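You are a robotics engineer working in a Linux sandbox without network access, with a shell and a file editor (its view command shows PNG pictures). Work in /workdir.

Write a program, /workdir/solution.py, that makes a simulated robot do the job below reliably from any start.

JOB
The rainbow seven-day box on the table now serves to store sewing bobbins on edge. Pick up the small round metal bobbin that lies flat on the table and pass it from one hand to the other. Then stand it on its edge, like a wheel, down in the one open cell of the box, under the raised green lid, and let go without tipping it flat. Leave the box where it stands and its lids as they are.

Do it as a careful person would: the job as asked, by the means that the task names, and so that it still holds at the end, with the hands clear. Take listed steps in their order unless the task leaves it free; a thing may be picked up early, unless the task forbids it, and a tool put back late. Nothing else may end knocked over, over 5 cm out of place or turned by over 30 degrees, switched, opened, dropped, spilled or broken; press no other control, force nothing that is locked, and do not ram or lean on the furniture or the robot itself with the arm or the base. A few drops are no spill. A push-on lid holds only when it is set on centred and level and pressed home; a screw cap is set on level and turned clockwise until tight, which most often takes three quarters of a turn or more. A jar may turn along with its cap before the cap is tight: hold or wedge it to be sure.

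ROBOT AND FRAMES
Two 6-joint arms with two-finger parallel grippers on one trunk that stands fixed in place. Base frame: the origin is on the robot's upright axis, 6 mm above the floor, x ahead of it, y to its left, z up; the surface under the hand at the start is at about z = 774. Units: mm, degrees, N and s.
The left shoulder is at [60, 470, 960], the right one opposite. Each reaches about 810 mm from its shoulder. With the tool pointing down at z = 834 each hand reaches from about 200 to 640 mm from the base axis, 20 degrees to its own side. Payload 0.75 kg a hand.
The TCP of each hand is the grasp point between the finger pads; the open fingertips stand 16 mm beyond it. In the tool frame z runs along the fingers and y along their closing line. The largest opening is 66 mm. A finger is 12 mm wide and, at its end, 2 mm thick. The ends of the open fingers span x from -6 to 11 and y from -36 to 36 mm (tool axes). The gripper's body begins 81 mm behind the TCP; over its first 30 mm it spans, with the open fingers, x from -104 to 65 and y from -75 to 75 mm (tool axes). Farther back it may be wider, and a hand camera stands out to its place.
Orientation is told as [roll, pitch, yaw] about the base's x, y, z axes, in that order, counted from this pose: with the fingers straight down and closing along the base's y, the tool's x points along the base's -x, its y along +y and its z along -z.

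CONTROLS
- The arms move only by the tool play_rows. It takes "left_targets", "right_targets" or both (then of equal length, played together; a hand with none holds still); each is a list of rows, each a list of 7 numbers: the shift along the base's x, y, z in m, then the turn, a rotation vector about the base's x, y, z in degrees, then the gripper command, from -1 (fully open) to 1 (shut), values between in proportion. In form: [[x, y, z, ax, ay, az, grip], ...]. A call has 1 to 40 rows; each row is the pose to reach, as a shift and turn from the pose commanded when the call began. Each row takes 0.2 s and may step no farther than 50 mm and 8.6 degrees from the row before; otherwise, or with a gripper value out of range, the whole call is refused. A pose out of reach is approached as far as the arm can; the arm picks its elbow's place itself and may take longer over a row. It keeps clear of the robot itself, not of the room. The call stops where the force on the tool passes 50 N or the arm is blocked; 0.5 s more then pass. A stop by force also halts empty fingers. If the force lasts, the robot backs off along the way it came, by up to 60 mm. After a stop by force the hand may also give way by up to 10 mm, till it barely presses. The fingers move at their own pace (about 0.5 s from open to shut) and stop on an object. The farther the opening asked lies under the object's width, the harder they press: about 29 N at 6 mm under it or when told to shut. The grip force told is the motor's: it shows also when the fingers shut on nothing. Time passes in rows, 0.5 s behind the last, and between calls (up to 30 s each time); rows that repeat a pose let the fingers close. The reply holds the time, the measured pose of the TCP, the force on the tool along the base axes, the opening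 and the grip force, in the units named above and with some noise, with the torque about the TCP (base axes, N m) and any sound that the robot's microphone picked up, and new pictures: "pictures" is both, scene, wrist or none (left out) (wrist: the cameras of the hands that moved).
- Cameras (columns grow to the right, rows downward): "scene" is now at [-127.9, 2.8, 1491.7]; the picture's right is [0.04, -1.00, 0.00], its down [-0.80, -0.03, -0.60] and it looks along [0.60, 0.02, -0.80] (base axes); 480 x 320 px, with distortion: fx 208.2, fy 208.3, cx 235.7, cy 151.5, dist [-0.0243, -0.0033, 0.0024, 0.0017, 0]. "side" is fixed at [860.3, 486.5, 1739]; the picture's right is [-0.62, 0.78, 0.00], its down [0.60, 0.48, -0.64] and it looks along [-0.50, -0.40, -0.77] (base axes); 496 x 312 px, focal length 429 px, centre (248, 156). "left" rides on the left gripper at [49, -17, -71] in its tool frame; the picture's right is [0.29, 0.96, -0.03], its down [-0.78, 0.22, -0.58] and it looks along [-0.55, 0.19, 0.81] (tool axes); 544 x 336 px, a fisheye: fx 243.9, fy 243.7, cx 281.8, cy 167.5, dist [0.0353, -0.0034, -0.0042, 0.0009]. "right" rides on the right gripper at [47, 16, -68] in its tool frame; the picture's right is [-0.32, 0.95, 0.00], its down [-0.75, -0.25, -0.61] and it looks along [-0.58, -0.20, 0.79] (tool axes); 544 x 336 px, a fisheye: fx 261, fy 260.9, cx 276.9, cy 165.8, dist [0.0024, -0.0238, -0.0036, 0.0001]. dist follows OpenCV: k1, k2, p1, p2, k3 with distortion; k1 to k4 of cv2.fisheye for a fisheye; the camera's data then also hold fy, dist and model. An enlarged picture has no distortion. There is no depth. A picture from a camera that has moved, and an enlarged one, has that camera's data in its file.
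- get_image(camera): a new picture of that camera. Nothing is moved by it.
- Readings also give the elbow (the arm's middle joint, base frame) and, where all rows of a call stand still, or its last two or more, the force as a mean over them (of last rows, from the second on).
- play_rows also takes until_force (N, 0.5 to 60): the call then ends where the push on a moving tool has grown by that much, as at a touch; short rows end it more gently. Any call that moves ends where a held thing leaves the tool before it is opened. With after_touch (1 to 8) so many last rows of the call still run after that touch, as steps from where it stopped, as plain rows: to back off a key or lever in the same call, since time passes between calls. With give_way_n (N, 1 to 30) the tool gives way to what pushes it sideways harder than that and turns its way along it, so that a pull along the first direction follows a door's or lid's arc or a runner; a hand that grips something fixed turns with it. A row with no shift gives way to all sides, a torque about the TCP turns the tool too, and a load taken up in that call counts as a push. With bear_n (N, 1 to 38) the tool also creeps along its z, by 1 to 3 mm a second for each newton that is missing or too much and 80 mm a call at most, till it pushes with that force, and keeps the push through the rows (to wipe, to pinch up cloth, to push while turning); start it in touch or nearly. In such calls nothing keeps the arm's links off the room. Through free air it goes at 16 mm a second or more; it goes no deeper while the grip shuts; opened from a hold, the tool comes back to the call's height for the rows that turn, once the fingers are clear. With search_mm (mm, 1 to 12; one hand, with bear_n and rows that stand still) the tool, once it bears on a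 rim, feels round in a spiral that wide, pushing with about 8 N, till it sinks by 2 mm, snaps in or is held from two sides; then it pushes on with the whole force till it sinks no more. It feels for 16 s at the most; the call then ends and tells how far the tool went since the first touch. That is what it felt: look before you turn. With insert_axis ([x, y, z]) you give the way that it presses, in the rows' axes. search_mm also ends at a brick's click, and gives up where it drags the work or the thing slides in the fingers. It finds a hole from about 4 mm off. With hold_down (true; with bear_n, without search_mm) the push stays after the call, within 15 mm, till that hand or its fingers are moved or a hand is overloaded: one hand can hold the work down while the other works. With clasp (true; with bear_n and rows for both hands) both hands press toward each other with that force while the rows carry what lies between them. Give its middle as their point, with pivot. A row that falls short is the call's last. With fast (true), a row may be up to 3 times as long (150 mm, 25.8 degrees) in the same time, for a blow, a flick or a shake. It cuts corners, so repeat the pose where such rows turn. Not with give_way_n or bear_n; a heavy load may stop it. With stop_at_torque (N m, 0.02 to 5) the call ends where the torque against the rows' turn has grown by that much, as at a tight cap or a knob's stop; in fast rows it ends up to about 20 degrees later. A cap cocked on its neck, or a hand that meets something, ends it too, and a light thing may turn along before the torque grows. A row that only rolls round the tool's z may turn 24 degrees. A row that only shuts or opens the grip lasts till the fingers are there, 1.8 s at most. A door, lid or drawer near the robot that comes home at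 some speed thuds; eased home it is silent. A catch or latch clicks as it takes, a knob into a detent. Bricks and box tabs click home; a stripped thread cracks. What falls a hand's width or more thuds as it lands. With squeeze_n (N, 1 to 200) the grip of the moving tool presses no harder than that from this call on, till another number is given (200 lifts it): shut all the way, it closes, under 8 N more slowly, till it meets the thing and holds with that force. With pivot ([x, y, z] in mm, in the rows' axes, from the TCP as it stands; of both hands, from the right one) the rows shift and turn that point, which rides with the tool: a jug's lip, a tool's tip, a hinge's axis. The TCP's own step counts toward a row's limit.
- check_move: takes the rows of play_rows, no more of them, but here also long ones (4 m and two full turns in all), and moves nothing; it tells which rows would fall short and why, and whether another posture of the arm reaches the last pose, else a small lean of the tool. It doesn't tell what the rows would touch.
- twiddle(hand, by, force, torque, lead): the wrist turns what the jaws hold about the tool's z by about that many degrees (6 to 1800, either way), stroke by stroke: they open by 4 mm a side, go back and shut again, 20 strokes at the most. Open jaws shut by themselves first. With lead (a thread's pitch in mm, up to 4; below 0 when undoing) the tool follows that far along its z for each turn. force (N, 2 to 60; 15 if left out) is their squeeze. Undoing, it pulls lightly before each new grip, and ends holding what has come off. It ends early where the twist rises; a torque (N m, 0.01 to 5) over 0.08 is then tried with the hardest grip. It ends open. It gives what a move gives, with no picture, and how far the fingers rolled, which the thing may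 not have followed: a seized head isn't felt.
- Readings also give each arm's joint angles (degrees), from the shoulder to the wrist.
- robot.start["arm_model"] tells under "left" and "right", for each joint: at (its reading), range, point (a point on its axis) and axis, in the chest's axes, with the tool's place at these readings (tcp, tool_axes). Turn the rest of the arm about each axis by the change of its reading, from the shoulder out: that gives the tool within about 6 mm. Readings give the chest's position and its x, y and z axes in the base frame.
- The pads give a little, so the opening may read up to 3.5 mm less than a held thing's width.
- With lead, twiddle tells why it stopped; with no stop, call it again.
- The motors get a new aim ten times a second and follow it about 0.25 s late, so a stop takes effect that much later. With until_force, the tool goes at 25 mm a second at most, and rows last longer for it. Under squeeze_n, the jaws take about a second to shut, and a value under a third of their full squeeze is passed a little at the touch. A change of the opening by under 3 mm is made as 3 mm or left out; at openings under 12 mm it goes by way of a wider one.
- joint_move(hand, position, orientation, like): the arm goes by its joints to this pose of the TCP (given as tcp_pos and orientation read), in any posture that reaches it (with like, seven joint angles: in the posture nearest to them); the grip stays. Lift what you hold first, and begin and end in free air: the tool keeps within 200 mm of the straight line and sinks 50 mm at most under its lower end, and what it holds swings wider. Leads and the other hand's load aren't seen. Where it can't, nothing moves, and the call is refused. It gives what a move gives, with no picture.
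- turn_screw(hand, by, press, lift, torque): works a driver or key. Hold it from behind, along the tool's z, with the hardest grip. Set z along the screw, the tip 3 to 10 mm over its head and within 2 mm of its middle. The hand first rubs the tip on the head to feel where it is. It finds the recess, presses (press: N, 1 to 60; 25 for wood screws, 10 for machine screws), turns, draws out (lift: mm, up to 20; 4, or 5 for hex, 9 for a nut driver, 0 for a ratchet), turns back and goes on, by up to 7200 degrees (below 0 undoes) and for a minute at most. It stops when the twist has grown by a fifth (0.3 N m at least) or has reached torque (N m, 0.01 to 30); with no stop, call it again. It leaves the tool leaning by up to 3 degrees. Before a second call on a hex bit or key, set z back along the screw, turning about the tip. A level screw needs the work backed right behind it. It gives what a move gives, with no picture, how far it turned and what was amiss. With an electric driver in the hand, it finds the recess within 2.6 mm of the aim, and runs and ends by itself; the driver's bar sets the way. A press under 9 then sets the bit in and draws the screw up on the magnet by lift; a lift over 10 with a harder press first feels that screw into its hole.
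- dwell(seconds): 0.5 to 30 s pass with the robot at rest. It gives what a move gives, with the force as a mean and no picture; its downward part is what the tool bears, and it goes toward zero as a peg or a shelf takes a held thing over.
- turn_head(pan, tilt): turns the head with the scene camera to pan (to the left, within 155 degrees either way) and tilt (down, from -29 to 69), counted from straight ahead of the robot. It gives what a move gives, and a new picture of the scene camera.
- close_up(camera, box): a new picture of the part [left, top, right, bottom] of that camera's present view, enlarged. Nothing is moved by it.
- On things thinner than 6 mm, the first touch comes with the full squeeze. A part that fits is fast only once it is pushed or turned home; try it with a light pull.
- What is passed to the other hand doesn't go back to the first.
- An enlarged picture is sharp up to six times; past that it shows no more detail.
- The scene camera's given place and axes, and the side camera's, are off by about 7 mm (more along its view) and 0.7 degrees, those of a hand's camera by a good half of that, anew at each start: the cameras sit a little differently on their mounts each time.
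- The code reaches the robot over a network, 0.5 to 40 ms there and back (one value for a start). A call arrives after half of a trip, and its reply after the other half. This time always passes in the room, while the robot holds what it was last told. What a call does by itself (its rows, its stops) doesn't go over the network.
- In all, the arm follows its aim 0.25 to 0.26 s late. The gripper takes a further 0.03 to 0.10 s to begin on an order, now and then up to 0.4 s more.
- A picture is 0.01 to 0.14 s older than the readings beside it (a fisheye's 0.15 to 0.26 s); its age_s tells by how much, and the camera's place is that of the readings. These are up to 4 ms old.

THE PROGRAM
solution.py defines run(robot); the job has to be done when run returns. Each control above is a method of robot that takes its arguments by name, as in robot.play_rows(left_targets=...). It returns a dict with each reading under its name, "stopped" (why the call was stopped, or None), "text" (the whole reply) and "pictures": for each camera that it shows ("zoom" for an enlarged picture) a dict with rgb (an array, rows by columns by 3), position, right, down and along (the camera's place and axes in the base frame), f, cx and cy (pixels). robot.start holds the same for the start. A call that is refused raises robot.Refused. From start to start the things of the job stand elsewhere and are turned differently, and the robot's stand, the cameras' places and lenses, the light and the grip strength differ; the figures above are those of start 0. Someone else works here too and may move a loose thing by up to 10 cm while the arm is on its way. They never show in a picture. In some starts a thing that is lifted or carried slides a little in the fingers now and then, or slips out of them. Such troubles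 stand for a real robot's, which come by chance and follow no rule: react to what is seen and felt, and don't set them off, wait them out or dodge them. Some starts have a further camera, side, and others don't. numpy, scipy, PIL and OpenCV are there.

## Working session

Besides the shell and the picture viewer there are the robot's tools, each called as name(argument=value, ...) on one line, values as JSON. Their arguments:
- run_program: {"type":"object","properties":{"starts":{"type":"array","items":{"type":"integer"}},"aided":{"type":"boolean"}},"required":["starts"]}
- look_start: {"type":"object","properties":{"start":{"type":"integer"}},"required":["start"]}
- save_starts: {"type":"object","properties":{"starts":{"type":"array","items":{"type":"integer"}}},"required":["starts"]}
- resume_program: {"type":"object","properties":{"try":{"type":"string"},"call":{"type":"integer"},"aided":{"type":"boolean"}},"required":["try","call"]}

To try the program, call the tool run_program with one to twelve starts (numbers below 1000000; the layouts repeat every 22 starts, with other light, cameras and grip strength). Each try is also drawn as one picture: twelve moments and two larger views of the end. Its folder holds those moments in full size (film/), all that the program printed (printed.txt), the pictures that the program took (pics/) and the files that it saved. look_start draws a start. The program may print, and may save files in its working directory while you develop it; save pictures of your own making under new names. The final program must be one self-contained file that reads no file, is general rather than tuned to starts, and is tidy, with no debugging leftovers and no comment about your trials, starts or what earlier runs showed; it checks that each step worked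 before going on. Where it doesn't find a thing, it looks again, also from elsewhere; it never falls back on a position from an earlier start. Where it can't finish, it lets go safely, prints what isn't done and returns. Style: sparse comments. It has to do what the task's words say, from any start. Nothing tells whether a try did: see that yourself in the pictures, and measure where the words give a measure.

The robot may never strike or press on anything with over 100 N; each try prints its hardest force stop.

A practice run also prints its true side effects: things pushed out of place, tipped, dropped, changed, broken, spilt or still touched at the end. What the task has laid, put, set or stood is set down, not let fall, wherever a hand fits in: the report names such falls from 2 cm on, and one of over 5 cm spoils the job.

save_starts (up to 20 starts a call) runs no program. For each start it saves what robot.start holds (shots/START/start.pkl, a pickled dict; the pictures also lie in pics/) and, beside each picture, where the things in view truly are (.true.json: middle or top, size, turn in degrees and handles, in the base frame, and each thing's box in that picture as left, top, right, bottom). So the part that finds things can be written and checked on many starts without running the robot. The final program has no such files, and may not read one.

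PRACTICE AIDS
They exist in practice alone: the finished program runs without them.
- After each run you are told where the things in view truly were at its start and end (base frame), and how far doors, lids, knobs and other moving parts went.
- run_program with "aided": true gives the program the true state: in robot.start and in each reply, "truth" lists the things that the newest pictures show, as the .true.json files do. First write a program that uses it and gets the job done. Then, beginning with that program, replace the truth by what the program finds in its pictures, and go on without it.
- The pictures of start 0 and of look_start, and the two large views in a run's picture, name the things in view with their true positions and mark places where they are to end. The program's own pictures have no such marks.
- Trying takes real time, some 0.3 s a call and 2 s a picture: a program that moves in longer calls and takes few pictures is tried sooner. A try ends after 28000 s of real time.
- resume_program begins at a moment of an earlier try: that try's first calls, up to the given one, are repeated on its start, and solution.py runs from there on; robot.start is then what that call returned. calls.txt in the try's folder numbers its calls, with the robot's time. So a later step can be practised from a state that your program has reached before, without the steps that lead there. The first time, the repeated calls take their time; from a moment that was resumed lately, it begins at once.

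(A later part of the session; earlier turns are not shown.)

run_program(starts=[100,101,102,103,104,105,106,107,108,109,110])

```text
start 100: the program ran to its end; ended at 130 s after 85 calls; force stops 0; side effects: none; picture: runs/016_start100/film.png
truly, at the start (base frame, mm): bobbin middle [626.0, 247.0, 778.0], turned 71.0 degrees; thursday cell of the pill box top [490.0, -33.0, 774.0], turned -105.0 degrees; sunday lid of the pill box middle [469.0, -108.0, 796.0], turned to -0.0 degrees (shut 0.0, open 125.0); saturday lid of the pill box middle [476.0, -83.0, 796.0], turned to -0.0 degrees (shut 0.0, open 125.0); friday lid of the pill box middle [482.0, -58.0, 796.0], turned to -0.0 degrees (shut 0.0, open 125.0); thursday lid of the pill box middle [523.0, -42.0, 813.0], turned to 125.0 degrees (shut 0.0, open 125.0); wednesday lid of the pill box middle [496.0, -8.0, 796.0], turned to -0.0 degrees (shut 0.0, open 125.0); pill box middle [490.0, -33.0, 783.0], turned -105.0 degrees; tuesday lid of the pill box middle [503.0, 17.0, 796.0], turned to -0.0 degrees (shut 0.0, open 125.0); monday lid of the pill box middle [510.0, 42.0, 796.0], turned to -0.0 degrees (shut 0.0, open 125.0); sugar loaf slice middle [558.0, 432.0, 789.0], turned -49.0 degrees; saucer middle [558.0, 432.0, 781.0], turned -70.0 degrees
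truly, at the end (base frame, mm): bobbin middle [491.0, -35.0, 786.0], turned 75.0 degrees; thursday cell of the pill box top [490.0, -33.0, 774.0], turned -105.0 degrees; sugar loaf slice middle [558.0, 432.0, 789.0], turned -49.0 degrees; saucer middle [558.0, 432.0, 781.0], turned -70.0 degrees; sunday lid of the pill box middle [469.0, -108.0, 796.0], turned to -0.0 degrees (shut 0.0, open 125.0)
truly, parts that move: sunday lid of the pill box turns from 0 (shut) to 125 (open) degrees: -0 at the start, -0 to -0 on the way, -0 at the end; saturday lid of the pill box turns from 0 (shut) to 125 (open) degrees: -0 at the start, -0 to -0 on the way, -0 at the end; friday lid of the pill box turns from 0 (shut) to 125 (open) degrees: -0 at the start, -0 to -0 on the way, -0 at the end; thursday lid of the pill box turns from 0 (shut) to 125 (open) degrees: 125 at the start, 125 to 125 on the way, 125 at the end; wednesday lid of the pill box turns from 0 (shut) to 125 (open) degrees: -0 at the start, -0 to -0 on the way, -0 at the end; tuesday lid of the pill box turns from 0 (shut) to 125 (open) degrees: -0 at the start, -0 to -0 on the way, -0 at the end; monday lid of the pill box turns from 0 (shut) to 125 (open) degrees: -0 at the start, -0 to -0 on the way, -0 at the end
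The bobbin was passed from the left hand to the right and stands on its edge in the open cell.

start 101: the program ran to its end; ended at 131 s after 85 calls; force stops 0; side effects: none; picture: runs/016_start101/film.png
truly, at the start (base frame, mm): bobbin middle [505.0, 175.0, 791.0], turned -171.0 degrees; thursday cell of the pill box top [353.0, -64.0, 788.0], turned 85.0 degrees; thursday lid of the pill box middle [319.0, -60.0, 827.0], turned to 125.0 degrees (shut 0.0, open 125.0); wednesday lid of the pill box middle [352.0, -90.0, 810.0], turned to -0.0 degrees (shut 0.0, open 125.0); friday lid of the pill box middle [357.0, -38.0, 810.0], turned to -0.0 degrees (shut 0.0, open 125.0); tuesday lid of the pill box middle [349.0, -115.0, 810.0], turned to -0.0 degrees (shut 0.0, open 125.0); saturday lid of the pill box middle [359.0, -12.0, 810.0], turned to -0.0 degrees (shut 0.0, open 125.0); monday lid of the pill box middle [347.0, -141.0, 810.0], turned to -0.0 degrees (shut 0.0, open 125.0); sunday lid of the pill box middle [362.0, 14.0, 810.0], turned to -0.0 degrees (shut 0.0, open 125.0); pill box middle [353.0, -64.0, 797.0], turned 85.0 degrees; sugar loaf slice middle [590.0, 301.0, 804.0], turned -47.0 degrees; saucer middle [590.0, 301.0, 795.0], turned -68.0 degrees
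truly, at the end (base frame, mm): bobbin middle [353.0, -62.0, 800.0], turned -94.0 degrees; thursday cell of the pill box top [353.0, -64.0, 788.0], turned 85.0 degrees; monday lid of the pill box middle [347.0, -141.0, 810.0], turned to -0.0 degrees (shut 0.0, open 125.0); tuesday lid of the pill box middle [349.0, -115.0, 810.0], turned to -0.0 degrees (shut 0.0, open 125.0); wednesday lid of the pill box middle [352.0, -90.0, 810.0], turned to -0.0 degrees (shut 0.0, open 125.0); sugar loaf slice middle [590.0, 301.0, 804.0], turned -47.0 degrees; saucer middle [590.0, 301.0, 795.0], turned -68.0 degrees; thursday lid of the pill box middle [319.0, -60.0, 827.0], turned to 125.0 degrees (shut 0.0, open 125.0); sugar hammer middle [592.0, 467.0, 797.0], turned -13.0 degrees; pill box middle [353.0, -64.0, 797.0], turned 85.0 degrees; friday lid of the pill box middle [357.0, -38.0, 810.0], turned to -0.0 degrees (shut 0.0, open 125.0)
truly, parts that move: thursday lid of the pill box turns from 0 (shut) to 125 (open) degrees: 125 at the start, 125 to 125 on the way, 125 at the end; wednesday lid of the pill box turns from 0 (shut) to 125 (open) degrees: -0 at the start, -0 to -0 on the way, -0 at the end; friday lid of the pill box turns from 0 (shut) to 125 (open) degrees: -0 at the start, -0 to -0 on the way, -0 at the end; tuesday lid of the pill box turns from 0 (shut) to 125 (open) degrees: -0 at the start, -0 to -0 on the way, -0 at the end; saturday lid of the pill box turns from 0 (shut) to 125 (open) degrees: -0 at the start, -0 to -0 on the way, -0 at the end; monday lid of the pill box turns from 0 (shut) to 125 (open) degrees: -0 at the start, -0 to -0 on the way, -0 at the end; sunday lid of the pill box turns from 0 (shut) to 125 (open) degrees: -0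 at the start, -0 to -0 on the way, -0 at the end
The bobbin was passed from the left hand to the right and stands on its edge in the open cell.

start 102: the program ran to its end; ended at 163 s after 101 calls; force stops 0; side effects: none; picture: runs/016_start102/film.png
truly, at the start (base frame, mm): bobbin middle [543.0, 188.0, 794.0], turned -50.0 degrees; thursday cell of the pill box top [518.0, -68.0, 790.0], turned -59.0 degrees; sugar loaf slice middle [576.0, 338.0, 805.0], turned -85.0 degrees; saucer middle [576.0, 338.0, 797.0], turned -107.0 degrees; monday lid of the pill box middle [477.0, -2.0, 812.0], turned to -0.0 degrees (shut 0.0, open 125.0); tuesday lid of the pill box middle [490.0, -24.0, 812.0], turned to -0.0 degrees (shut 0.0, open 125.0); wednesday lid of the pill box middle [504.0, -47.0, 812.0], turned to -0.0 degrees (shut 0.0, open 125.0); friday lid of the pill box middle [531.0, -91.0, 812.0], turned to -0.0 degrees (shut 0.0, open 125.0); thursday lid of the pill box middle [547.0, -51.0, 829.0], turned to 125.0 degrees (shut 0.0, open 125.0); pill box middle [518.0, -68.0, 799.0], turned -59.0 degrees; saturday lid of the pill box middle [544.0, -113.0, 812.0], turned to -0.0 degrees (shut 0.0, open 125.0); sunday lid of the pill box middle [558.0, -135.0, 812.0], turned to -0.0 degrees (shut 0.0, open 125.0); sugar hammer middle [589.0, 471.0, 799.0], turned 6.0 degrees
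truly, at the end (base frame, mm): bobbin middle [523.0, -67.0, 802.0], turned -58.0 degrees; thursday cell of the pill box top [518.0, -68.0, 790.0], turned -59.0 degrees; sugar loaf slice middle [576.0, 338.0, 805.0], turned -85.0 degrees; saucer middle [576.0, 338.0, 797.0], turned -107.0 degrees; sugar hammer middle [589.0, 471.0, 799.0], turned 6.0 degrees; sugar breaking block middle [575.0, 677.0, 817.0], turned -57.0 degrees
truly, parts that move: monday lid of the pill box turns from 0 (shut) to 125 (open) degrees: -0 at the start, -0 to -0 on the way, -0 at the end; tuesday lid of the pill box turns from 0 (shut) to 125 (open) degrees: -0 at the start, -0 to -0 on the way, -0 at the end; wednesday lid of the pill box turns from 0 (shut) to 125 (open) degrees: -0 at the start, -0 to -0 on the way, -0 at the end; friday lid of the pill box turns from 0 (shut) to 125 (open) degrees: -0 at the start, -0 to -0 on the way, -0 at the end; thursday lid of the pill box turns from 0 (shut) to 125 (open) degrees: 125 at the start, 125 to 125 on the way, 125 at the end; saturday lid of the pill box turns from 0 (shut) to 125 (open) degrees: -0 at the start, -0 to -0 on the way, -0 at the end; sunday lid of the pill box turns from 0 (shut) to 125 (open) degrees: -0 at the start, -0 to -0 on the way, -0 at the end
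Going on after a trouble: the bobbin is no longer where it was seen.
The bobbin was passed from the left hand to the right and stands on its edge in the open cell.

start 103: the program ran to its end; ended at 157 s after 104 calls; force stops 0; side effects: none; picture: runs/016_start103/film.png
truly, at the start (base frame, mm): bobbin middle [361.0, 107.0, 780.0], turned 95.0 degrees; thursday cell of the pill box top [368.0, -139.0, 776.0], turned 1.0 degrees; thursday lid of the pill box middle [367.0, -104.0, 815.0], turned to 125.0 degrees (shut 0.0, open 125.0); wednesday lid of the pill box middle [342.0, -140.0, 798.0], turned to -0.0 degrees (shut 0.0, open 125.0); friday lid of the pill box middle [394.0, -139.0, 798.0], turned to -0.0 degrees (shut 0.0, open 125.0); tuesday lid of the pill box middle [316.0, -141.0, 798.0], turned to -0.0 degrees (shut 0.0, open 125.0); saturday lid of the pill box middle [420.0, -138.0, 798.0], turned to -0.0 degrees (shut 0.0, open 125.0); monday lid of the pill box middle [290.0, -141.0, 798.0], turned to -0.0 degrees (shut 0.0, open 125.0); sunday lid of the pill box middle [446.0, -138.0, 798.0], turned to -0.0 degrees (shut 0.0, open 125.0); pill box middle [368.0, -139.0, 785.0], turned 1.0 degrees; sugar loaf slice middle [609.0, 311.0, 792.0], turned -148.0 degrees; saucer middle [609.0, 311.0, 783.0], turned -169.0 degrees
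truly, at the end (base frame, mm): bobbin middle [366.0, -138.0, 788.0], turned 1.0 degrees; thursday cell of the pill box top [368.0, -139.0, 776.0], turned 1.0 degrees; monday lid of the pill box middle [290.0, -141.0, 798.0], turned to -0.0 degrees (shut 0.0, open 125.0); tuesday lid of the pill box middle [316.0, -141.0, 798.0], turned to -0.0 degrees (shut 0.0, open 125.0); wednesday lid of the pill box middle [342.0, -140.0, 798.0], turned to -0.0 degrees (shut 0.0, open 125.0); friday lid of the pill box middle [394.0, -139.0, 798.0], turned to -0.0 degrees (shut 0.0, open 125.0); pill box middle [368.0, -139.0, 785.0], turned 1.0 degrees; saturday lid of the pill box middle [420.0, -138.0, 798.0], turned to -0.0 degrees (shut 0.0, open 125.0); thursday lid of the pill box middle [367.0, -104.0, 815.0], turned to 125.0 degrees (shut 0.0, open 125.0); sunday lid of the pill box middle [446.0, -138.0, 798.0], turned to -0.0 degrees (shut 0.0, open 125.0); sugar loaf slice middle [609.0, 311.0, 792.0], turned -148.0 degrees; saucer middle [609.0, 311.0, 783.0], turned -169.0 degrees
truly, parts that move: thursday lid of the pill box turns from 0 (shut) to 125 (open) degrees: 125 at the start, 125 to 125 on the way, 125 at the end; wednesday lid of the pill box turns from 0 (shut) to 125 (open) degrees: -0 at the start, -0 to -0 on the way, -0 at the end; friday lid of the pill box turns from 0 (shut) to 125 (open) degrees: -0 at the start, -0 to -0 on the way, -0 at the end; tuesday lid of the pill box turns from 0 (shut) to 125 (open) degrees: -0 at the start, -0 to -0 on the way, -0 at the end; saturday lid of the pill box turns from 0 (shut) to 125 (open) degrees: -0 at the start, -0 to -0 on the way, -0 at the end; monday lid of the pill box turns from 0 (shut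) to 125 (open) degrees: -0 at the start, -0 to -0 on the way, -0 at the end; sunday lid of the pill box turns from 0 (shut) to 125 (open) degrees: -0 at the start, -0 to -0 on the way, -0 at the end
Going on after a trouble: the bobbin is no longer where it was seen.
The bobbin was passed from the left hand to the right and stands on its edge in the open cell.

start 104: the program ran to its end; ended at 166 s after 101 calls; force stops 0; side effects: none; picture: runs/016_start104/film.png
truly, at the start (base frame, mm): bobbin middle [540.0, 191.0, 791.0], turned -167.0 degrees; thursday cell of the pill box top [405.0, -154.0, 787.0], turned -15.0 degrees; thursday lid of the pill box middle [414.0, -121.0, 827.0], turned to 125.0 degrees (shut 0.0, open 125.0); monday lid of the pill box middle [330.0, -135.0, 810.0], turned to -0.0 degrees (shut 0.0, open 125.0); tuesday lid of the pill box middle [355.0, -142.0, 810.0], turned to -0.0 degrees (shut 0.0, open 125.0); wednesday lid of the pill box middle [380.0, -148.0, 810.0], turned to -0.0 degrees (shut 0.0, open 125.0); friday lid of the pill box middle [430.0, -162.0, 810.0], turned to -0.0 degrees (shut 0.0, open 125.0); pill box middle [405.0, -154.0, 797.0], turned -15.0 degrees; saturday lid of the pill box middle [455.0, -168.0, 810.0], turned to -0.0 degrees (shut 0.0, open 125.0); sunday lid of the pill box middle [480.0, -175.0, 810.0], turned to -0.0 degrees (shut 0.0, open 125.0); sugar loaf slice middle [589.0, 316.0, 804.0], turned -120.0 degrees; saucer middle [589.0, 316.0, 795.0], turned -141.0 degrees
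truly, at the end (base frame, mm): bobbin middle [406.0, -153.0, 799.0], turned 163.0 degrees; thursday cell of the pill box top [405.0, -154.0, 787.0], turned -15.0 degrees; monday lid of the pill box middle [330.0, -135.0, 810.0], turned to -0.0 degrees (shut 0.0, open 125.0); tuesday lid of the pill box middle [355.0, -142.0, 810.0], turned to -0.0 degrees (shut 0.0, open 125.0); wednesday lid of the pill box middle [380.0, -148.0, 810.0], turned to -0.0 degrees (shut 0.0, open 125.0); friday lid of the pill box middle [430.0, -162.0, 810.0], turned to -0.0 degrees (shut 0.0, open 125.0); pill box middle [405.0, -154.0, 797.0], turned -15.0 degrees; saturday lid of the pill box middle [455.0, -168.0, 810.0], turned to -0.0 degrees (shut 0.0, open 125.0); thursday lid of the pill box middle [414.0, -121.0, 827.0], turned to 125.0 degrees (shut 0.0, open 125.0); sunday lid of the pill box middle [480.0, -175.0, 810.0], turned to -0.0 degrees (shut 0.0, open 125.0); sugar loaf slice middle [589.0, 316.0, 804.0], turned -120.0 degrees; saucer middle [589.0, 316.0, 795.0], turned -141.0 degrees; sugar hammer middle [603.0, 423.0, 796.0], turned -4.0 degrees
truly, parts that move: thursday lid of the pill box turns from 0 (shut) to 125 (open) degrees: 125 at the start, 125 to 125 on the way, 125 at the end; monday lid of the pill box turns from 0 (shut) to 125 (open) degrees: -0 at the start, -0 to -0 on the way, -0 at the end; tuesday lid of the pill box turns from 0 (shut) to 125 (open) degrees: -0 at the start, -0 to -0 on the way, -0 at the end; wednesday lid of the pill box turns from 0 (shut) to 125 (open) degrees: -0 at the start, -0 to -0 on the way, -0 at the end; friday lid of the pill box turns from 0 (shut) to 125 (open) degrees: -0 at the start, -0 to -0 on the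 way, -0 at the end; saturday lid of the pill box turns from 0 (shut) to 125 (open) degrees: -0 at the start, -0 to -0 on the way, -0 at the end; sunday lid of the pill box turns from 0 (shut) to 125 (open) degrees: -0 at the start, -0 to -0 on the way, -0 at the end; kitchen scale tare button slides from 0 (shut) to 2 (open) mm: -0 at the start, -0 to -0 on the way, -0 at the end
Going on after a trouble: the bobbin is no longer where it was seen.
The bobbin was passed from the left hand to the right and stands on its edge in the open cell.

start 105: the program ran to its end; ended at 166 s after 101 calls; force stops 0; side effects: none; picture: runs/016_start105/film.png
truly, at the start (base frame, mm): bobbin middle [540.0, 156.0, 779.0], turned 116.0 degrees; thursday cell of the pill box top [414.0, -134.0, 775.0], turned 133.0 degrees; thursday lid of the pill box middle [389.0, -157.0, 815.0], turned to 125.0 degrees (shut 0.0, open 125.0); saturday lid of the pill box middle [379.0, -95.0, 798.0], turned to -0.0 degrees (shut 0.0, open 125.0); sunday lid of the pill box middle [361.0, -76.0, 798.0], turned to -0.0 degrees (shut 0.0, open 125.0); friday lid of the pill box middle [397.0, -114.0, 798.0], turned to -0.0 degrees (shut 0.0, open 125.0); wednesday lid of the pill box middle [432.0, -152.0, 798.0], turned to -0.0 degrees (shut 0.0, open 125.0); pill box middle [414.0, -134.0, 785.0], turned 133.0 degrees; tuesday lid of the pill box middle [450.0, -171.0, 798.0], turned to -0.0 degrees (shut 0.0, open 125.0); monday lid of the pill box middle [468.0, -190.0, 798.0], turned to -0.0 degrees (shut 0.0, open 125.0)
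truly, at the end (base frame, mm): bobbin middle [417.0, -135.0, 788.0], turned -47.0 degrees; thursday cell of the pill box top [414.0, -134.0, 775.0], turned 133.0 degrees; thursday lid of the pill box middle [389.0, -157.0, 815.0], turned to 125.0 degrees (shut 0.0, open 125.0); monday lid of the pill box middle [468.0, -190.0, 798.0], turned to -0.0 degrees (shut 0.0, open 125.0); tuesday lid of the pill box middle [450.0, -171.0, 798.0], turned to -0.0 degrees (shut 0.0, open 125.0); wednesday lid of the pill box middle [432.0, -152.0, 798.0], turned to -0.0 degrees (shut 0.0, open 125.0); friday lid of the pill box middle [397.0, -114.0, 798.0], turned to -0.0 degrees (shut 0.0, open 125.0); pill box middle [414.0, -134.0, 785.0], turned 133.0 degrees; saturday lid of the pill box middle [379.0, -95.0, 798.0], turned to -0.0 degrees (shut 0.0, open 125.0); sunday lid of the pill box middle [361.0, -76.0, 798.0], turned to -0.0 degrees (shut 0.0, open 125.0); sugar loaf slice middle [623.0, 267.0, 790.0], turned -95.0 degrees
truly, parts that move: thursday lid of the pill box turns from 0 (shut) to 125 (open) degrees: 125 at the start, 125 to 125 on the way, 125 at the end; saturday lid of the pill box turns from 0 (shut) to 125 (open) degrees: -0 at the start, -0 to -0 on the way, -0 at the end; sunday lid of the pill box turns from 0 (shut) to 125 (open) degrees: -0 at the start, -0 to -0 on the way, -0 at the end; friday lid of the pill box turns from 0 (shut) to 125 (open) degrees: -0 at the start, -0 to -0 on the way, -0 at the end; wednesday lid of the pill box turns from 0 (shut) to 125 (open) degrees: -0 at the start, -0 to -0 on the way, -0 at the end; tuesday lid of the pill box turns from 0 (shut) to 125 (open) degrees: -0 at the start, -0 to -0 on the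 way, -0 at the end; monday lid of the pill box turns from 0 (shut) to 125 (open) degrees: -0 at the start, -0 to -0 on the way, -0 at the end
Going on after a trouble: the bobbin is no longer where it was seen.
The bobbin was passed from the left hand to the right and stands on its edge in the open cell.

start 106: the program ran to its end; ended at 146 s after 95 calls; force stops 0; side effects: none; picture: runs/016_start106/film.png
truly, at the start (base frame, mm): bobbin middle [508.0, 164.0, 776.0], turned 33.0 degrees; thursday cell of the pill box top [422.0, 34.0, 773.0], turned 20.0 degrees; thursday lid of the pill box middle [410.0, 67.0, 812.0], turned to 125.0 degrees (shut 0.0, open 125.0); monday lid of the pill box middle [349.0, 7.0, 795.0], turned to -0.0 degrees (shut 0.0, open 125.0); tuesday lid of the pill box middle [373.0, 16.0, 795.0], turned to -0.0 degrees (shut 0.0, open 125.0); friday lid of the pill box middle [446.0, 43.0, 795.0], turned to -0.0 degrees (shut 0.0, open 125.0); wednesday lid of the pill box middle [398.0, 25.0, 795.0], turned to -0.0 degrees (shut 0.0, open 125.0); saturday lid of the pill box middle [471.0, 52.0, 795.0], turned to -0.0 degrees (shut 0.0, open 125.0); sunday lid of the pill box middle [495.0, 60.0, 795.0], turned to -0.0 degrees (shut 0.0, open 125.0); pill box middle [422.0, 34.0, 782.0], turned 20.0 degrees; sugar loaf slice middle [562.0, 349.0, 787.0], turned -92.0 degrees; saucer middle [562.0, 349.0, 780.0], turned -114.0 degrees; copper jug middle [738.0, 280.0, 852.0], turned -24.0 degrees; sugar hammer middle [610.0, 477.0, 782.0], turned 14.0 degrees
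truly, at the end (base frame, mm): bobbin middle [422.0, 37.0, 785.0], turned -161.0 degrees; thursday cell of the pill box top [422.0, 34.0, 773.0], turned 20.0 degrees; sugar loaf slice middle [562.0, 349.0, 787.0], turned -92.0 degrees; saucer middle [562.0, 349.0, 780.0], turned -114.0 degrees; thursday lid of the pill box middle [410.0, 67.0, 812.0], turned to 125.0 degrees (shut 0.0, open 125.0); sugar hammer middle [610.0, 477.0, 782.0], turned 14.0 degrees; sugar breaking block middle [572.0, 656.0, 800.0], turned -54.0 degrees
truly, parts that move: thursday lid of the pill box turns from 0 (shut) to 125 (open) degrees: 125 at the start, 125 to 125 on the way, 125 at the end; monday lid of the pill box turns from 0 (shut) to 125 (open) degrees: -0 at the start, -0 to -0 on the way, -0 at the end; tuesday lid of the pill box turns from 0 (shut) to 125 (open) degrees: -0 at the start, -0 to -0 on the way, -0 at the end; friday lid of the pill box turns from 0 (shut) to 125 (open) degrees: -0 at the start, -0 to -0 on the way, -0 at the end; wednesday lid of the pill box turns from 0 (shut) to 125 (open) degrees: -0 at the start, -0 to -0 on the way, -0 at the end; saturday lid of the pill box turns from 0 (shut) to 125 (open) degrees: -0 at the start, -0 to -0 on the way, -0 at the end; sunday lid of the pill box turns from 0 (shut) to 125 (open) degrees: -0 at the start, -0 to -0 on the way, -0 at the end
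The bobbin was passed from the left hand to the right and stands on its edge in the open cell.

start 107: the program ran to its end; ended at 126 s after 88 calls; force stops 0; side effects: none; picture: runs/016_start107/film.png
truly, at the start (base frame, mm): bobbin middle [358.0, 175.0, 791.0], turned -125.0 degrees; thursday cell of the pill box top [536.0, -48.0, 787.0], turned -90.0 degrees; sugar loaf slice middle [499.0, 351.0, 804.0], turned -92.0 degrees; saucer middle [499.0, 351.0, 795.0], turned -112.0 degrees; monday lid of the pill box middle [536.0, 30.0, 810.0], turned to -0.0 degrees (shut 0.0, open 125.0); tuesday lid of the pill box middle [536.0, 4.0, 810.0], turned to -0.0 degrees (shut 0.0, open 125.0); wednesday lid of the pill box middle [536.0, -22.0, 810.0], turned to -0.0 degrees (shut 0.0, open 125.0); copper jug middle [671.0, 366.0, 867.0], turned 45.0 degrees; thursday lid of the pill box middle [571.0, -48.0, 827.0], turned to 125.0 degrees (shut 0.0, open 125.0); pill box middle [536.0, -48.0, 797.0], turned -90.0 degrees; friday lid of the pill box middle [536.0, -74.0, 810.0], turned to -0.0 degrees (shut 0.0, open 125.0); saturday lid of the pill box middle [536.0, -100.0, 810.0], turned to -0.0 degrees (shut 0.0, open 125.0); sunday lid of the pill box middle [536.0, -126.0, 810.0], turned to -0.0 degrees (shut 0.0, open 125.0); sugar hammer middle [568.0, 485.0, 796.0], turned 7.0 degrees
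truly, at the end (base frame, mm): bobbin middle [536.0, -49.0, 799.0], turned -89.0 degrees; thursday cell of the pill box top [536.0, -48.0, 787.0], turned -90.0 degrees; sugar loaf slice middle [499.0, 351.0, 804.0], turned -92.0 degrees; saucer middle [499.0, 351.0, 795.0], turned -112.0 degrees; sugar hammer middle [568.0, 485.0, 796.0], turned 7.0 degrees; sugar breaking block middle [528.0, 654.0, 815.0], turned -26.0 degrees; copper jug middle [671.0, 366.0, 867.0], turned 45.0 degrees; sunday lid of the pill box middle [535.0, -126.0, 810.0], turned to -0.0 degrees (shut 0.0, open 125.0)
truly, parts that move: monday lid of the pill box turns from 0 (shut) to 125 (open) degrees: -0 at the start, -0 to -0 on the way, -0 at the end; tuesday lid of the pill box turns from 0 (shut) to 125 (open) degrees: -0 at the start, -0 to -0 on the way, -0 at the end; wednesday lid of the pill box turns from 0 (shut) to 125 (open) degrees: -0 at the start, -0 to -0 on the way, -0 at the end; thursday lid of the pill box turns from 0 (shut) to 125 (open) degrees: 125 at the start, 125 to 125 on the way, 125 at the end; friday lid of the pill box turns from 0 (shut) to 125 (open) degrees: -0 at the start, -0 to -0 on the way, -0 at the end; saturday lid of the pill box turns from 0 (shut) to 125 (open) degrees: -0 at the start, -0 to -0 on the way, -0 at the end; sunday lid of the pill box turns from 0 (shut) to 125 (open) degrees: -0 at the start, -0 to -0 on the way, -0 at the end
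The bobbin was passed from the left hand to the right and stands on its edge in the open cell.

start 108: the program ran to its end; ended at 119 s after 83 calls; force stops 0; side effects: none; picture: runs/016_start108/film.png
truly, at the start (base frame, mm): bobbin middle [402.0, 117.0, 792.0], turned 9.0 degrees; thursday cell of the pill box top [463.0, -114.0, 788.0], turned 50.0 degrees; thursday lid of the pill box middle [437.0, -92.0, 827.0], turned to 125.0 degrees (shut 0.0, open 125.0); monday lid of the pill box middle [414.0, -174.0, 811.0], turned to -0.0 degrees (shut 0.0, open 125.0); tuesday lid of the pill box middle [431.0, -154.0, 811.0], turned to -0.0 degrees (shut 0.0, open 125.0); wednesday lid of the pill box middle [447.0, -134.0, 811.0], turned to -0.0 degrees (shut 0.0, open 125.0); friday lid of the pill box middle [481.0, -95.0, 811.0], turned to -0.0 degrees (shut 0.0, open 125.0); pill box middle [463.0, -114.0, 797.0], turned 50.0 degrees; saturday lid of the pill box middle [498.0, -75.0, 811.0], turned to -0.0 degrees (shut 0.0, open 125.0); sunday lid of the pill box middle [514.0, -55.0, 811.0], turned to -0.0 degrees (shut 0.0, open 125.0); sugar loaf slice middle [504.0, 365.0, 804.0], turned -128.0 degrees; saucer middle [504.0, 365.0, 796.0], turned -149.0 degrees; copper jug middle [683.0, 281.0, 868.0], turned 28.0 degrees
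truly, at the end (base frame, mm): bobbin middle [460.0, -114.0, 800.0], turned 54.0 degrees; thursday cell of the pill box top [463.0, -114.0, 788.0], turned 50.0 degrees; sugar loaf slice middle [504.0, 365.0, 804.0], turned -128.0 degrees; saucer middle [504.0, 365.0, 796.0], turned -149.0 degrees; monday lid of the pill box middle [414.0, -174.0, 811.0], turned to -0.0 degrees (shut 0.0, open 125.0); tuesday lid of the pill box middle [431.0, -154.0, 811.0], turned to -0.0 degrees (shut 0.0, open 125.0); sugar hammer middle [547.0, 485.0, 797.0], turned -16.0 degrees; wednesday lid of the pill box middle [447.0, -134.0, 811.0], turned to -0.0 degrees (shut 0.0, open 125.0); thursday lid of the pill box middle [437.0, -92.0, 827.0], turned to 125.0 degrees (shut 0.0, open 125.0); pill box middle [463.0, -114.0, 797.0], turned 50.0 degrees; sugar breaking block middle [564.0, 670.0, 816.0], turned -41.0 degrees; friday lid of the pill box middle [481.0, -95.0, 811.0], turned to -0.0 degrees (shut 0.0, open 125.0)
truly, parts that move: thursday lid of the pill box turns from 0 (shut) to 125 (open) degrees: 125 at the start, 125 to 125 on the way, 125 at the end; monday lid of the pill box turns from 0 (shut) to 125 (open) degrees: -0 at the start, -0 to -0 on the way, -0 at the end; tuesday lid of the pill box turns from 0 (shut) to 125 (open) degrees: -0 at the start, -0 to -0 on the way, -0 at the end; wednesday lid of the pill box turns from 0 (shut) to 125 (open) degrees: -0 at the start, -0 to -0 on the way, -0 at the end; friday lid of the pill box turns from 0 (shut) to 125 (open) degrees: -0 at the start, -0 to -0 on the way, -0 at the end; saturday lid of the pill box turns from 0 (shut) to 125 (open) degrees: -0 at the start, -0 to -0 on the way, -0 at the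 end; sunday lid of the pill box turns from 0 (shut) to 125 (open) degrees: -0 at the start, -0 to -0 on the way, -0 at the end
The bobbin was passed from the left hand to the right and stands on its edge in the open cell.

start 109: the program ran to its end; ended at 123 s after 83 calls; force stops 0; side effects: none; picture: runs/016_start109/film.png
truly, at the start (base frame, mm): bobbin middle [417.0, 48.0, 777.0], turned -28.0 degrees; thursday cell of the pill box top [440.0, -95.0, 773.0], turned 5.0 degrees; monday lid of the pill box middle [362.0, -103.0, 795.0], turned to -0.0 degrees (shut 0.0, open 125.0); thursday lid of the pill box middle [437.0, -61.0, 812.0], turned to 125.0 degrees (shut 0.0, open 125.0); tuesday lid of the pill box middle [388.0, -101.0, 795.0], turned to -0.0 degrees (shut 0.0, open 125.0); wednesday lid of the pill box middle [414.0, -99.0, 795.0], turned to -0.0 degrees (shut 0.0, open 125.0); friday lid of the pill box middle [466.0, -94.0, 795.0], turned to -0.0 degrees (shut 0.0, open 125.0); pill box middle [440.0, -95.0, 782.0], turned 5.0 degrees; saturday lid of the pill box middle [492.0, -92.0, 795.0], turned to -0.0 degrees (shut 0.0, open 125.0); sugar loaf slice middle [567.0, 246.0, 787.0], turned -85.0 degrees; saucer middle [567.0, 246.0, 780.0], turned -108.0 degrees; sunday lid of the pill box middle [518.0, -90.0, 795.0], turned to -0.0 degrees (shut 0.0, open 125.0); copper jug middle [698.0, 206.0, 852.0], turned -24.0 degrees; sugar hammer middle [606.0, 357.0, 782.0], turned -23.0 degrees
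truly, at the end (base frame, mm): bobbin middle [442.0, -95.0, 785.0], turned -175.0 degrees; thursday cell of the pill box top [440.0, -95.0, 773.0], turned 5.0 degrees; sugar breaking block middle [549.0, 560.0, 800.0], turned -72.0 degrees; monday lid of the pill box middle [362.0, -103.0, 795.0], turned to -0.0 degrees (shut 0.0, open 125.0); tuesday lid of the pill box middle [388.0, -101.0, 795.0], turned to -0.0 degrees (shut 0.0, open 125.0); sugar loaf slice middle [567.0, 246.0, 787.0], turned -85.0 degrees; wednesday lid of the pill box middle [414.0, -99.0, 795.0], turned to -0.0 degrees (shut 0.0, open 125.0); saucer middle [567.0, 246.0, 780.0], turned -108.0 degrees; pill box middle [440.0, -95.0, 782.0], turned 5.0 degrees; sugar hammer middle [606.0, 357.0, 782.0], turned -23.0 degrees; friday lid of the pill box middle [466.0, -94.0, 795.0], turned to -0.0 degrees (shut 0.0, open 125.0)
truly, parts that move: monday lid of the pill box turns from 0 (shut) to 125 (open) degrees: -0 at the start, -0 to -0 on the way, -0 at the end; thursday lid of the pill box turns from 0 (shut) to 125 (open) degrees: 125 at the start, 125 to 125 on the way, 125 at the end; tuesday lid of the pill box turns from 0 (shut) to 125 (open) degrees: -0 at the start, -0 to -0 on the way, -0 at the end; wednesday lid of the pill box turns from 0 (shut) to 125 (open) degrees: -0 at the start, -0 to -0 on the way, -0 at the end; friday lid of the pill box turns from 0 (shut) to 125 (open) degrees: -0 at the start, -0 to -0 on the way, -0 at the end; saturday lid of the pill box turns from 0 (shut) to 125 (open) degrees: -0 at the start, -0 to -0 on the way, -0 at the end; sunday lid of the pill box turns from 0 (shut) to 125 (open) degrees: -0 at the start, -0 to -0 on the way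, -0 at the end
The bobbin was passed from the left hand to the right and stands on its edge in the open cell.

start 110: the program ran to its end; ended at 135 s after 86 calls; force stops 0; side effects: none; picture: runs/016_start110/film.png
truly, at the start (base frame, mm): bobbin middle [489.0, 149.0, 779.0], turned -174.0 degrees; thursday cell of the pill box top [443.0, -8.0, 776.0], turned 44.0 degrees; monday lid of the pill box middle [387.0, -63.0, 798.0], turned to -0.0 degrees (shut 0.0, open 125.0); tuesday lid of the pill box middle [406.0, -45.0, 798.0], turned to -0.0 degrees (shut 0.0, open 125.0); thursday lid of the pill box middle [419.0, 16.0, 815.0], turned to 125.0 degrees (shut 0.0, open 125.0); sugar loaf slice middle [557.0, 247.0, 792.0], turned -91.0 degrees; wednesday lid of the pill box middle [424.0, -27.0, 798.0], turned to -0.0 degrees (shut 0.0, open 125.0); saucer middle [557.0, 247.0, 783.0], turned -112.0 degrees; sunday lid of the pill box middle [500.0, 45.0, 798.0], turned to -0.0 degrees (shut 0.0, open 125.0); saturday lid of the pill box middle [481.0, 27.0, 798.0], turned to -0.0 degrees (shut 0.0, open 125.0); friday lid of the pill box middle [462.0, 9.0, 798.0], turned to -0.0 degrees (shut 0.0, open 125.0); pill box middle [443.0, -8.0, 785.0], turned 44.0 degrees; sugar hammer middle [602.0, 404.0, 785.0], turned 8.0 degrees
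truly, at the end (base frame, mm): bobbin middle [445.0, -8.0, 788.0], turned -137.0 degrees; thursday cell of the pill box top [443.0, -8.0, 776.0], turned 44.0 degrees; sugar loaf slice middle [557.0, 247.0, 792.0], turned -91.0 degrees; saucer middle [557.0, 247.0, 783.0], turned -112.0 degrees; sugar hammer middle [602.0, 404.0, 785.0], turned 8.0 degrees; sugar breaking block middle [603.0, 591.0, 803.0], turned -63.0 degrees; monday lid of the pill box middle [387.0, -63.0, 798.0], turned to -0.0 degrees (shut 0.0, open 125.0)
truly, parts that move: monday lid of the pill box turns from 0 (shut) to 125 (open) degrees: -0 at the start, -0 to -0 on the way, -0 at the end; tuesday lid of the pill box turns from 0 (shut) to 125 (open) degrees: -0 at the start, -0 to -0 on the way, -0 at the end; thursday lid of the pill box turns from 0 (shut) to 125 (open) degrees: 125 at the start, 125 to 125 on the way, 125 at the end; wednesday lid of the pill box turns from 0 (shut) to 125 (open) degrees: -0 at the start, -0 to -0 on the way, -0 at the end; sunday lid of the pill box turns from 0 (shut) to 125 (open) degrees: -0 at the start, -0 to -0 on the way, -0 at the end; saturday lid of the pill box turns from 0 (shut) to 125 (open) degrees: -0 at the start, -0 to -0 on the way, -0 at the end; friday lid of the pill box turns from 0 (shut) to 125 (open) degrees: -0 at the start, -0 to -0 on the way, -0 at the end
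The bobbin was passed from the left hand to the right and stands on its edge in the open cell.
```

View /workdir/runs/016_start106/film.png

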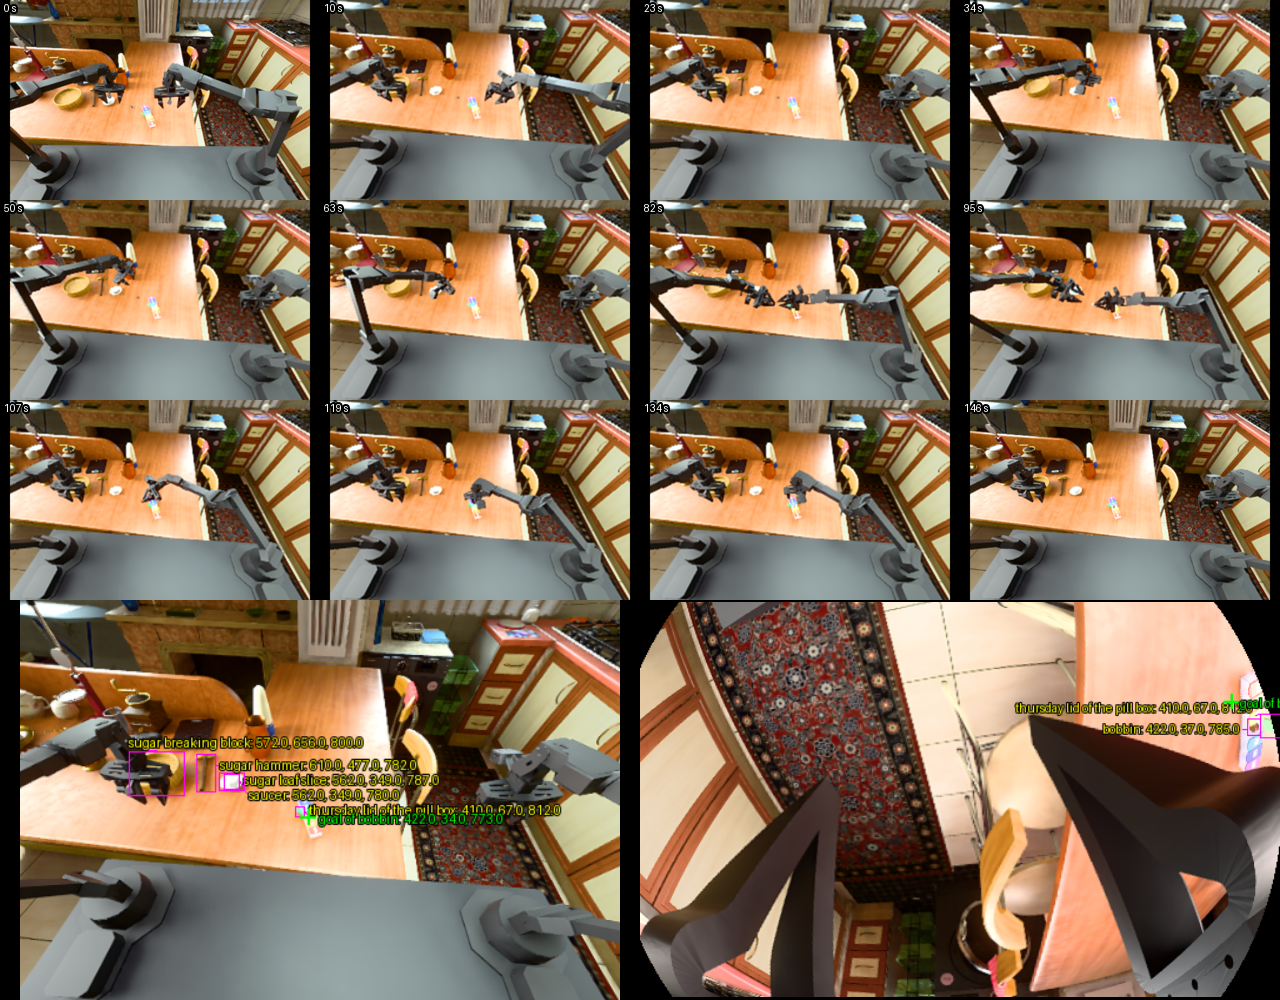

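```bash
cd /workdir && ls runs/016_start106 runs/016_start106/pics | head -70; cat runs/016_start106/calls.txt | cut -c1-140; md5sum solution.py
```

```text
runs/016_start106:
calls.txt
film
film.png
pics
printed.txt
solution.py

runs/016_start106/pics:
000_left.json
000_left.png
000_right.json
000_right.png
000_scene.json
000_scene.png
000_side.json
000_side.png
003_scene.json
003_scene.png
004_zoom.json
004_zoom.png
009_zoom.json
009_zoom.png
012_zoom.json
012_zoom.png
022_zoom.json
022_zoom.png
024_zoom.json
024_zoom.png
026_zoom.json
026_zoom.png
027_zoom.json
027_zoom.png
034_zoom.json
034_zoom.png
037_zoom.json
037_zoom.png
039_zoom.json
039_zoom.png
043_zoom.json
043_zoom.png
047_zoom.json
047_zoom.png
053_zoom.json
053_zoom.png
054_zoom.json
054_zoom.png
057_zoom.json
057_zoom.png
058_zoom.json
058_zoom.png
060_zoom.json
060_zoom.png
061_zoom.json
061_zoom.png
063_zoom.json
063_zoom.png
064_zoom.json
064_zoom.png
067_zoom.json
067_zoom.png
068_zoom.json
068_zoom.png
070_zoom.json
070_zoom.png
071_zoom.json
071_zoom.png
075_zoom.json
075_zoom.png
085_zoom.json
1 1.4 s joint_move
2 3.2 s joint_move
3 4.3 s turn_head
4 4.3 s close_up
5 10.0 s play_rows
6 12.9 s play_rows
7 14.2 s play_rows
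8 14.2 s close_up
9 15.4 s play_rows
10 15.4 s close_up
11 20.1 s play_rows
12 23.0 s play_rows
13 23.8 s joint_move
14 28.6 s play_rows
15 33.1 s play_rows
16 34.4 s play_rows
17 34.5 s close_up
18 36.0 s play_rows
19 36.0 s close_up
20 37.8 s play_rows
21 37.8 s close_up
22 38.0 s close_up
23 40.9 s play_rows
24 45.5 s play_rows
25 50.0 s play_rows
26 54.1 s play_rows
27 54.2 s close_up
28 57.4 s play_rows
29 57.4 s close_up
30 59.2 s play_rows
31 59.2 s close_up
32 60.5 s play_rows
33 63.4 s play_rows
34 63.4 s close_up
35 68.0 s play_rows
36 68.8 s play_rows
37 68.8 s close_up
38 70.0 s play_rows
39 74.5 s play_rows
40 77.3 s play_rows
41 79.4 s play_rows
42 79.4 s close_up
43 79.4 s close_up
44 82.4 s play_rows
45 82.4 s close_up
46 82.4 s close_up
47 84.3 s play_rows
48 84.3 s close_up
49 84.3 s close_up
50 86.1 s play_rows
51 86.2 s close_up
52 86.2 s close_up
53 88.2 s play_rows
54 88.2 s close_up
55 88.3 s close_up
56 89.7 s play_rows
57 89.7 s close_up
58 89.8 s close_up
59 92.5 s play_rows
60 95.2 s play_rows
61 95.2 s close_up
62 99.8 s play_rows
63 101.5 s play_rows
64 102.3 s joint_move
65 106.9 s play_rows
66 111.5 s play_rows
67 112.6 s play_rows
68 112.6 s close_up
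69 113.3 s close_up
70 117.3 s play_rows
71 117.3 s close_up
72 119.3 s play_rows
73 119.3 s close_up
74 119.4 s close_up
75 120.8 s play_rows
76 120.8 s close_up
77 120.9 s close_up
78 122.0 s play_rows
79 122.0 s close_up
80 122.1 s close_up
81 123.7 s play_rows
82 123.7 s close_up
83 125.1 s play_rows
84 125.1 s close_up
85 126.5 s play_rows
86 126.5 s close_up
87 127.5 s play_rows
88 131.7 s play_rows
89 133.0 s play_rows
90 133.0 s close_up
91 133.6 s close_up
92 139.4 s play_rows
93 144.0 s play_rows
94 145.1 s play_rows
95 145.8 s joint_move
f634e4a0e4105f1aaf732a1bfe2f89a1  solution.py
```

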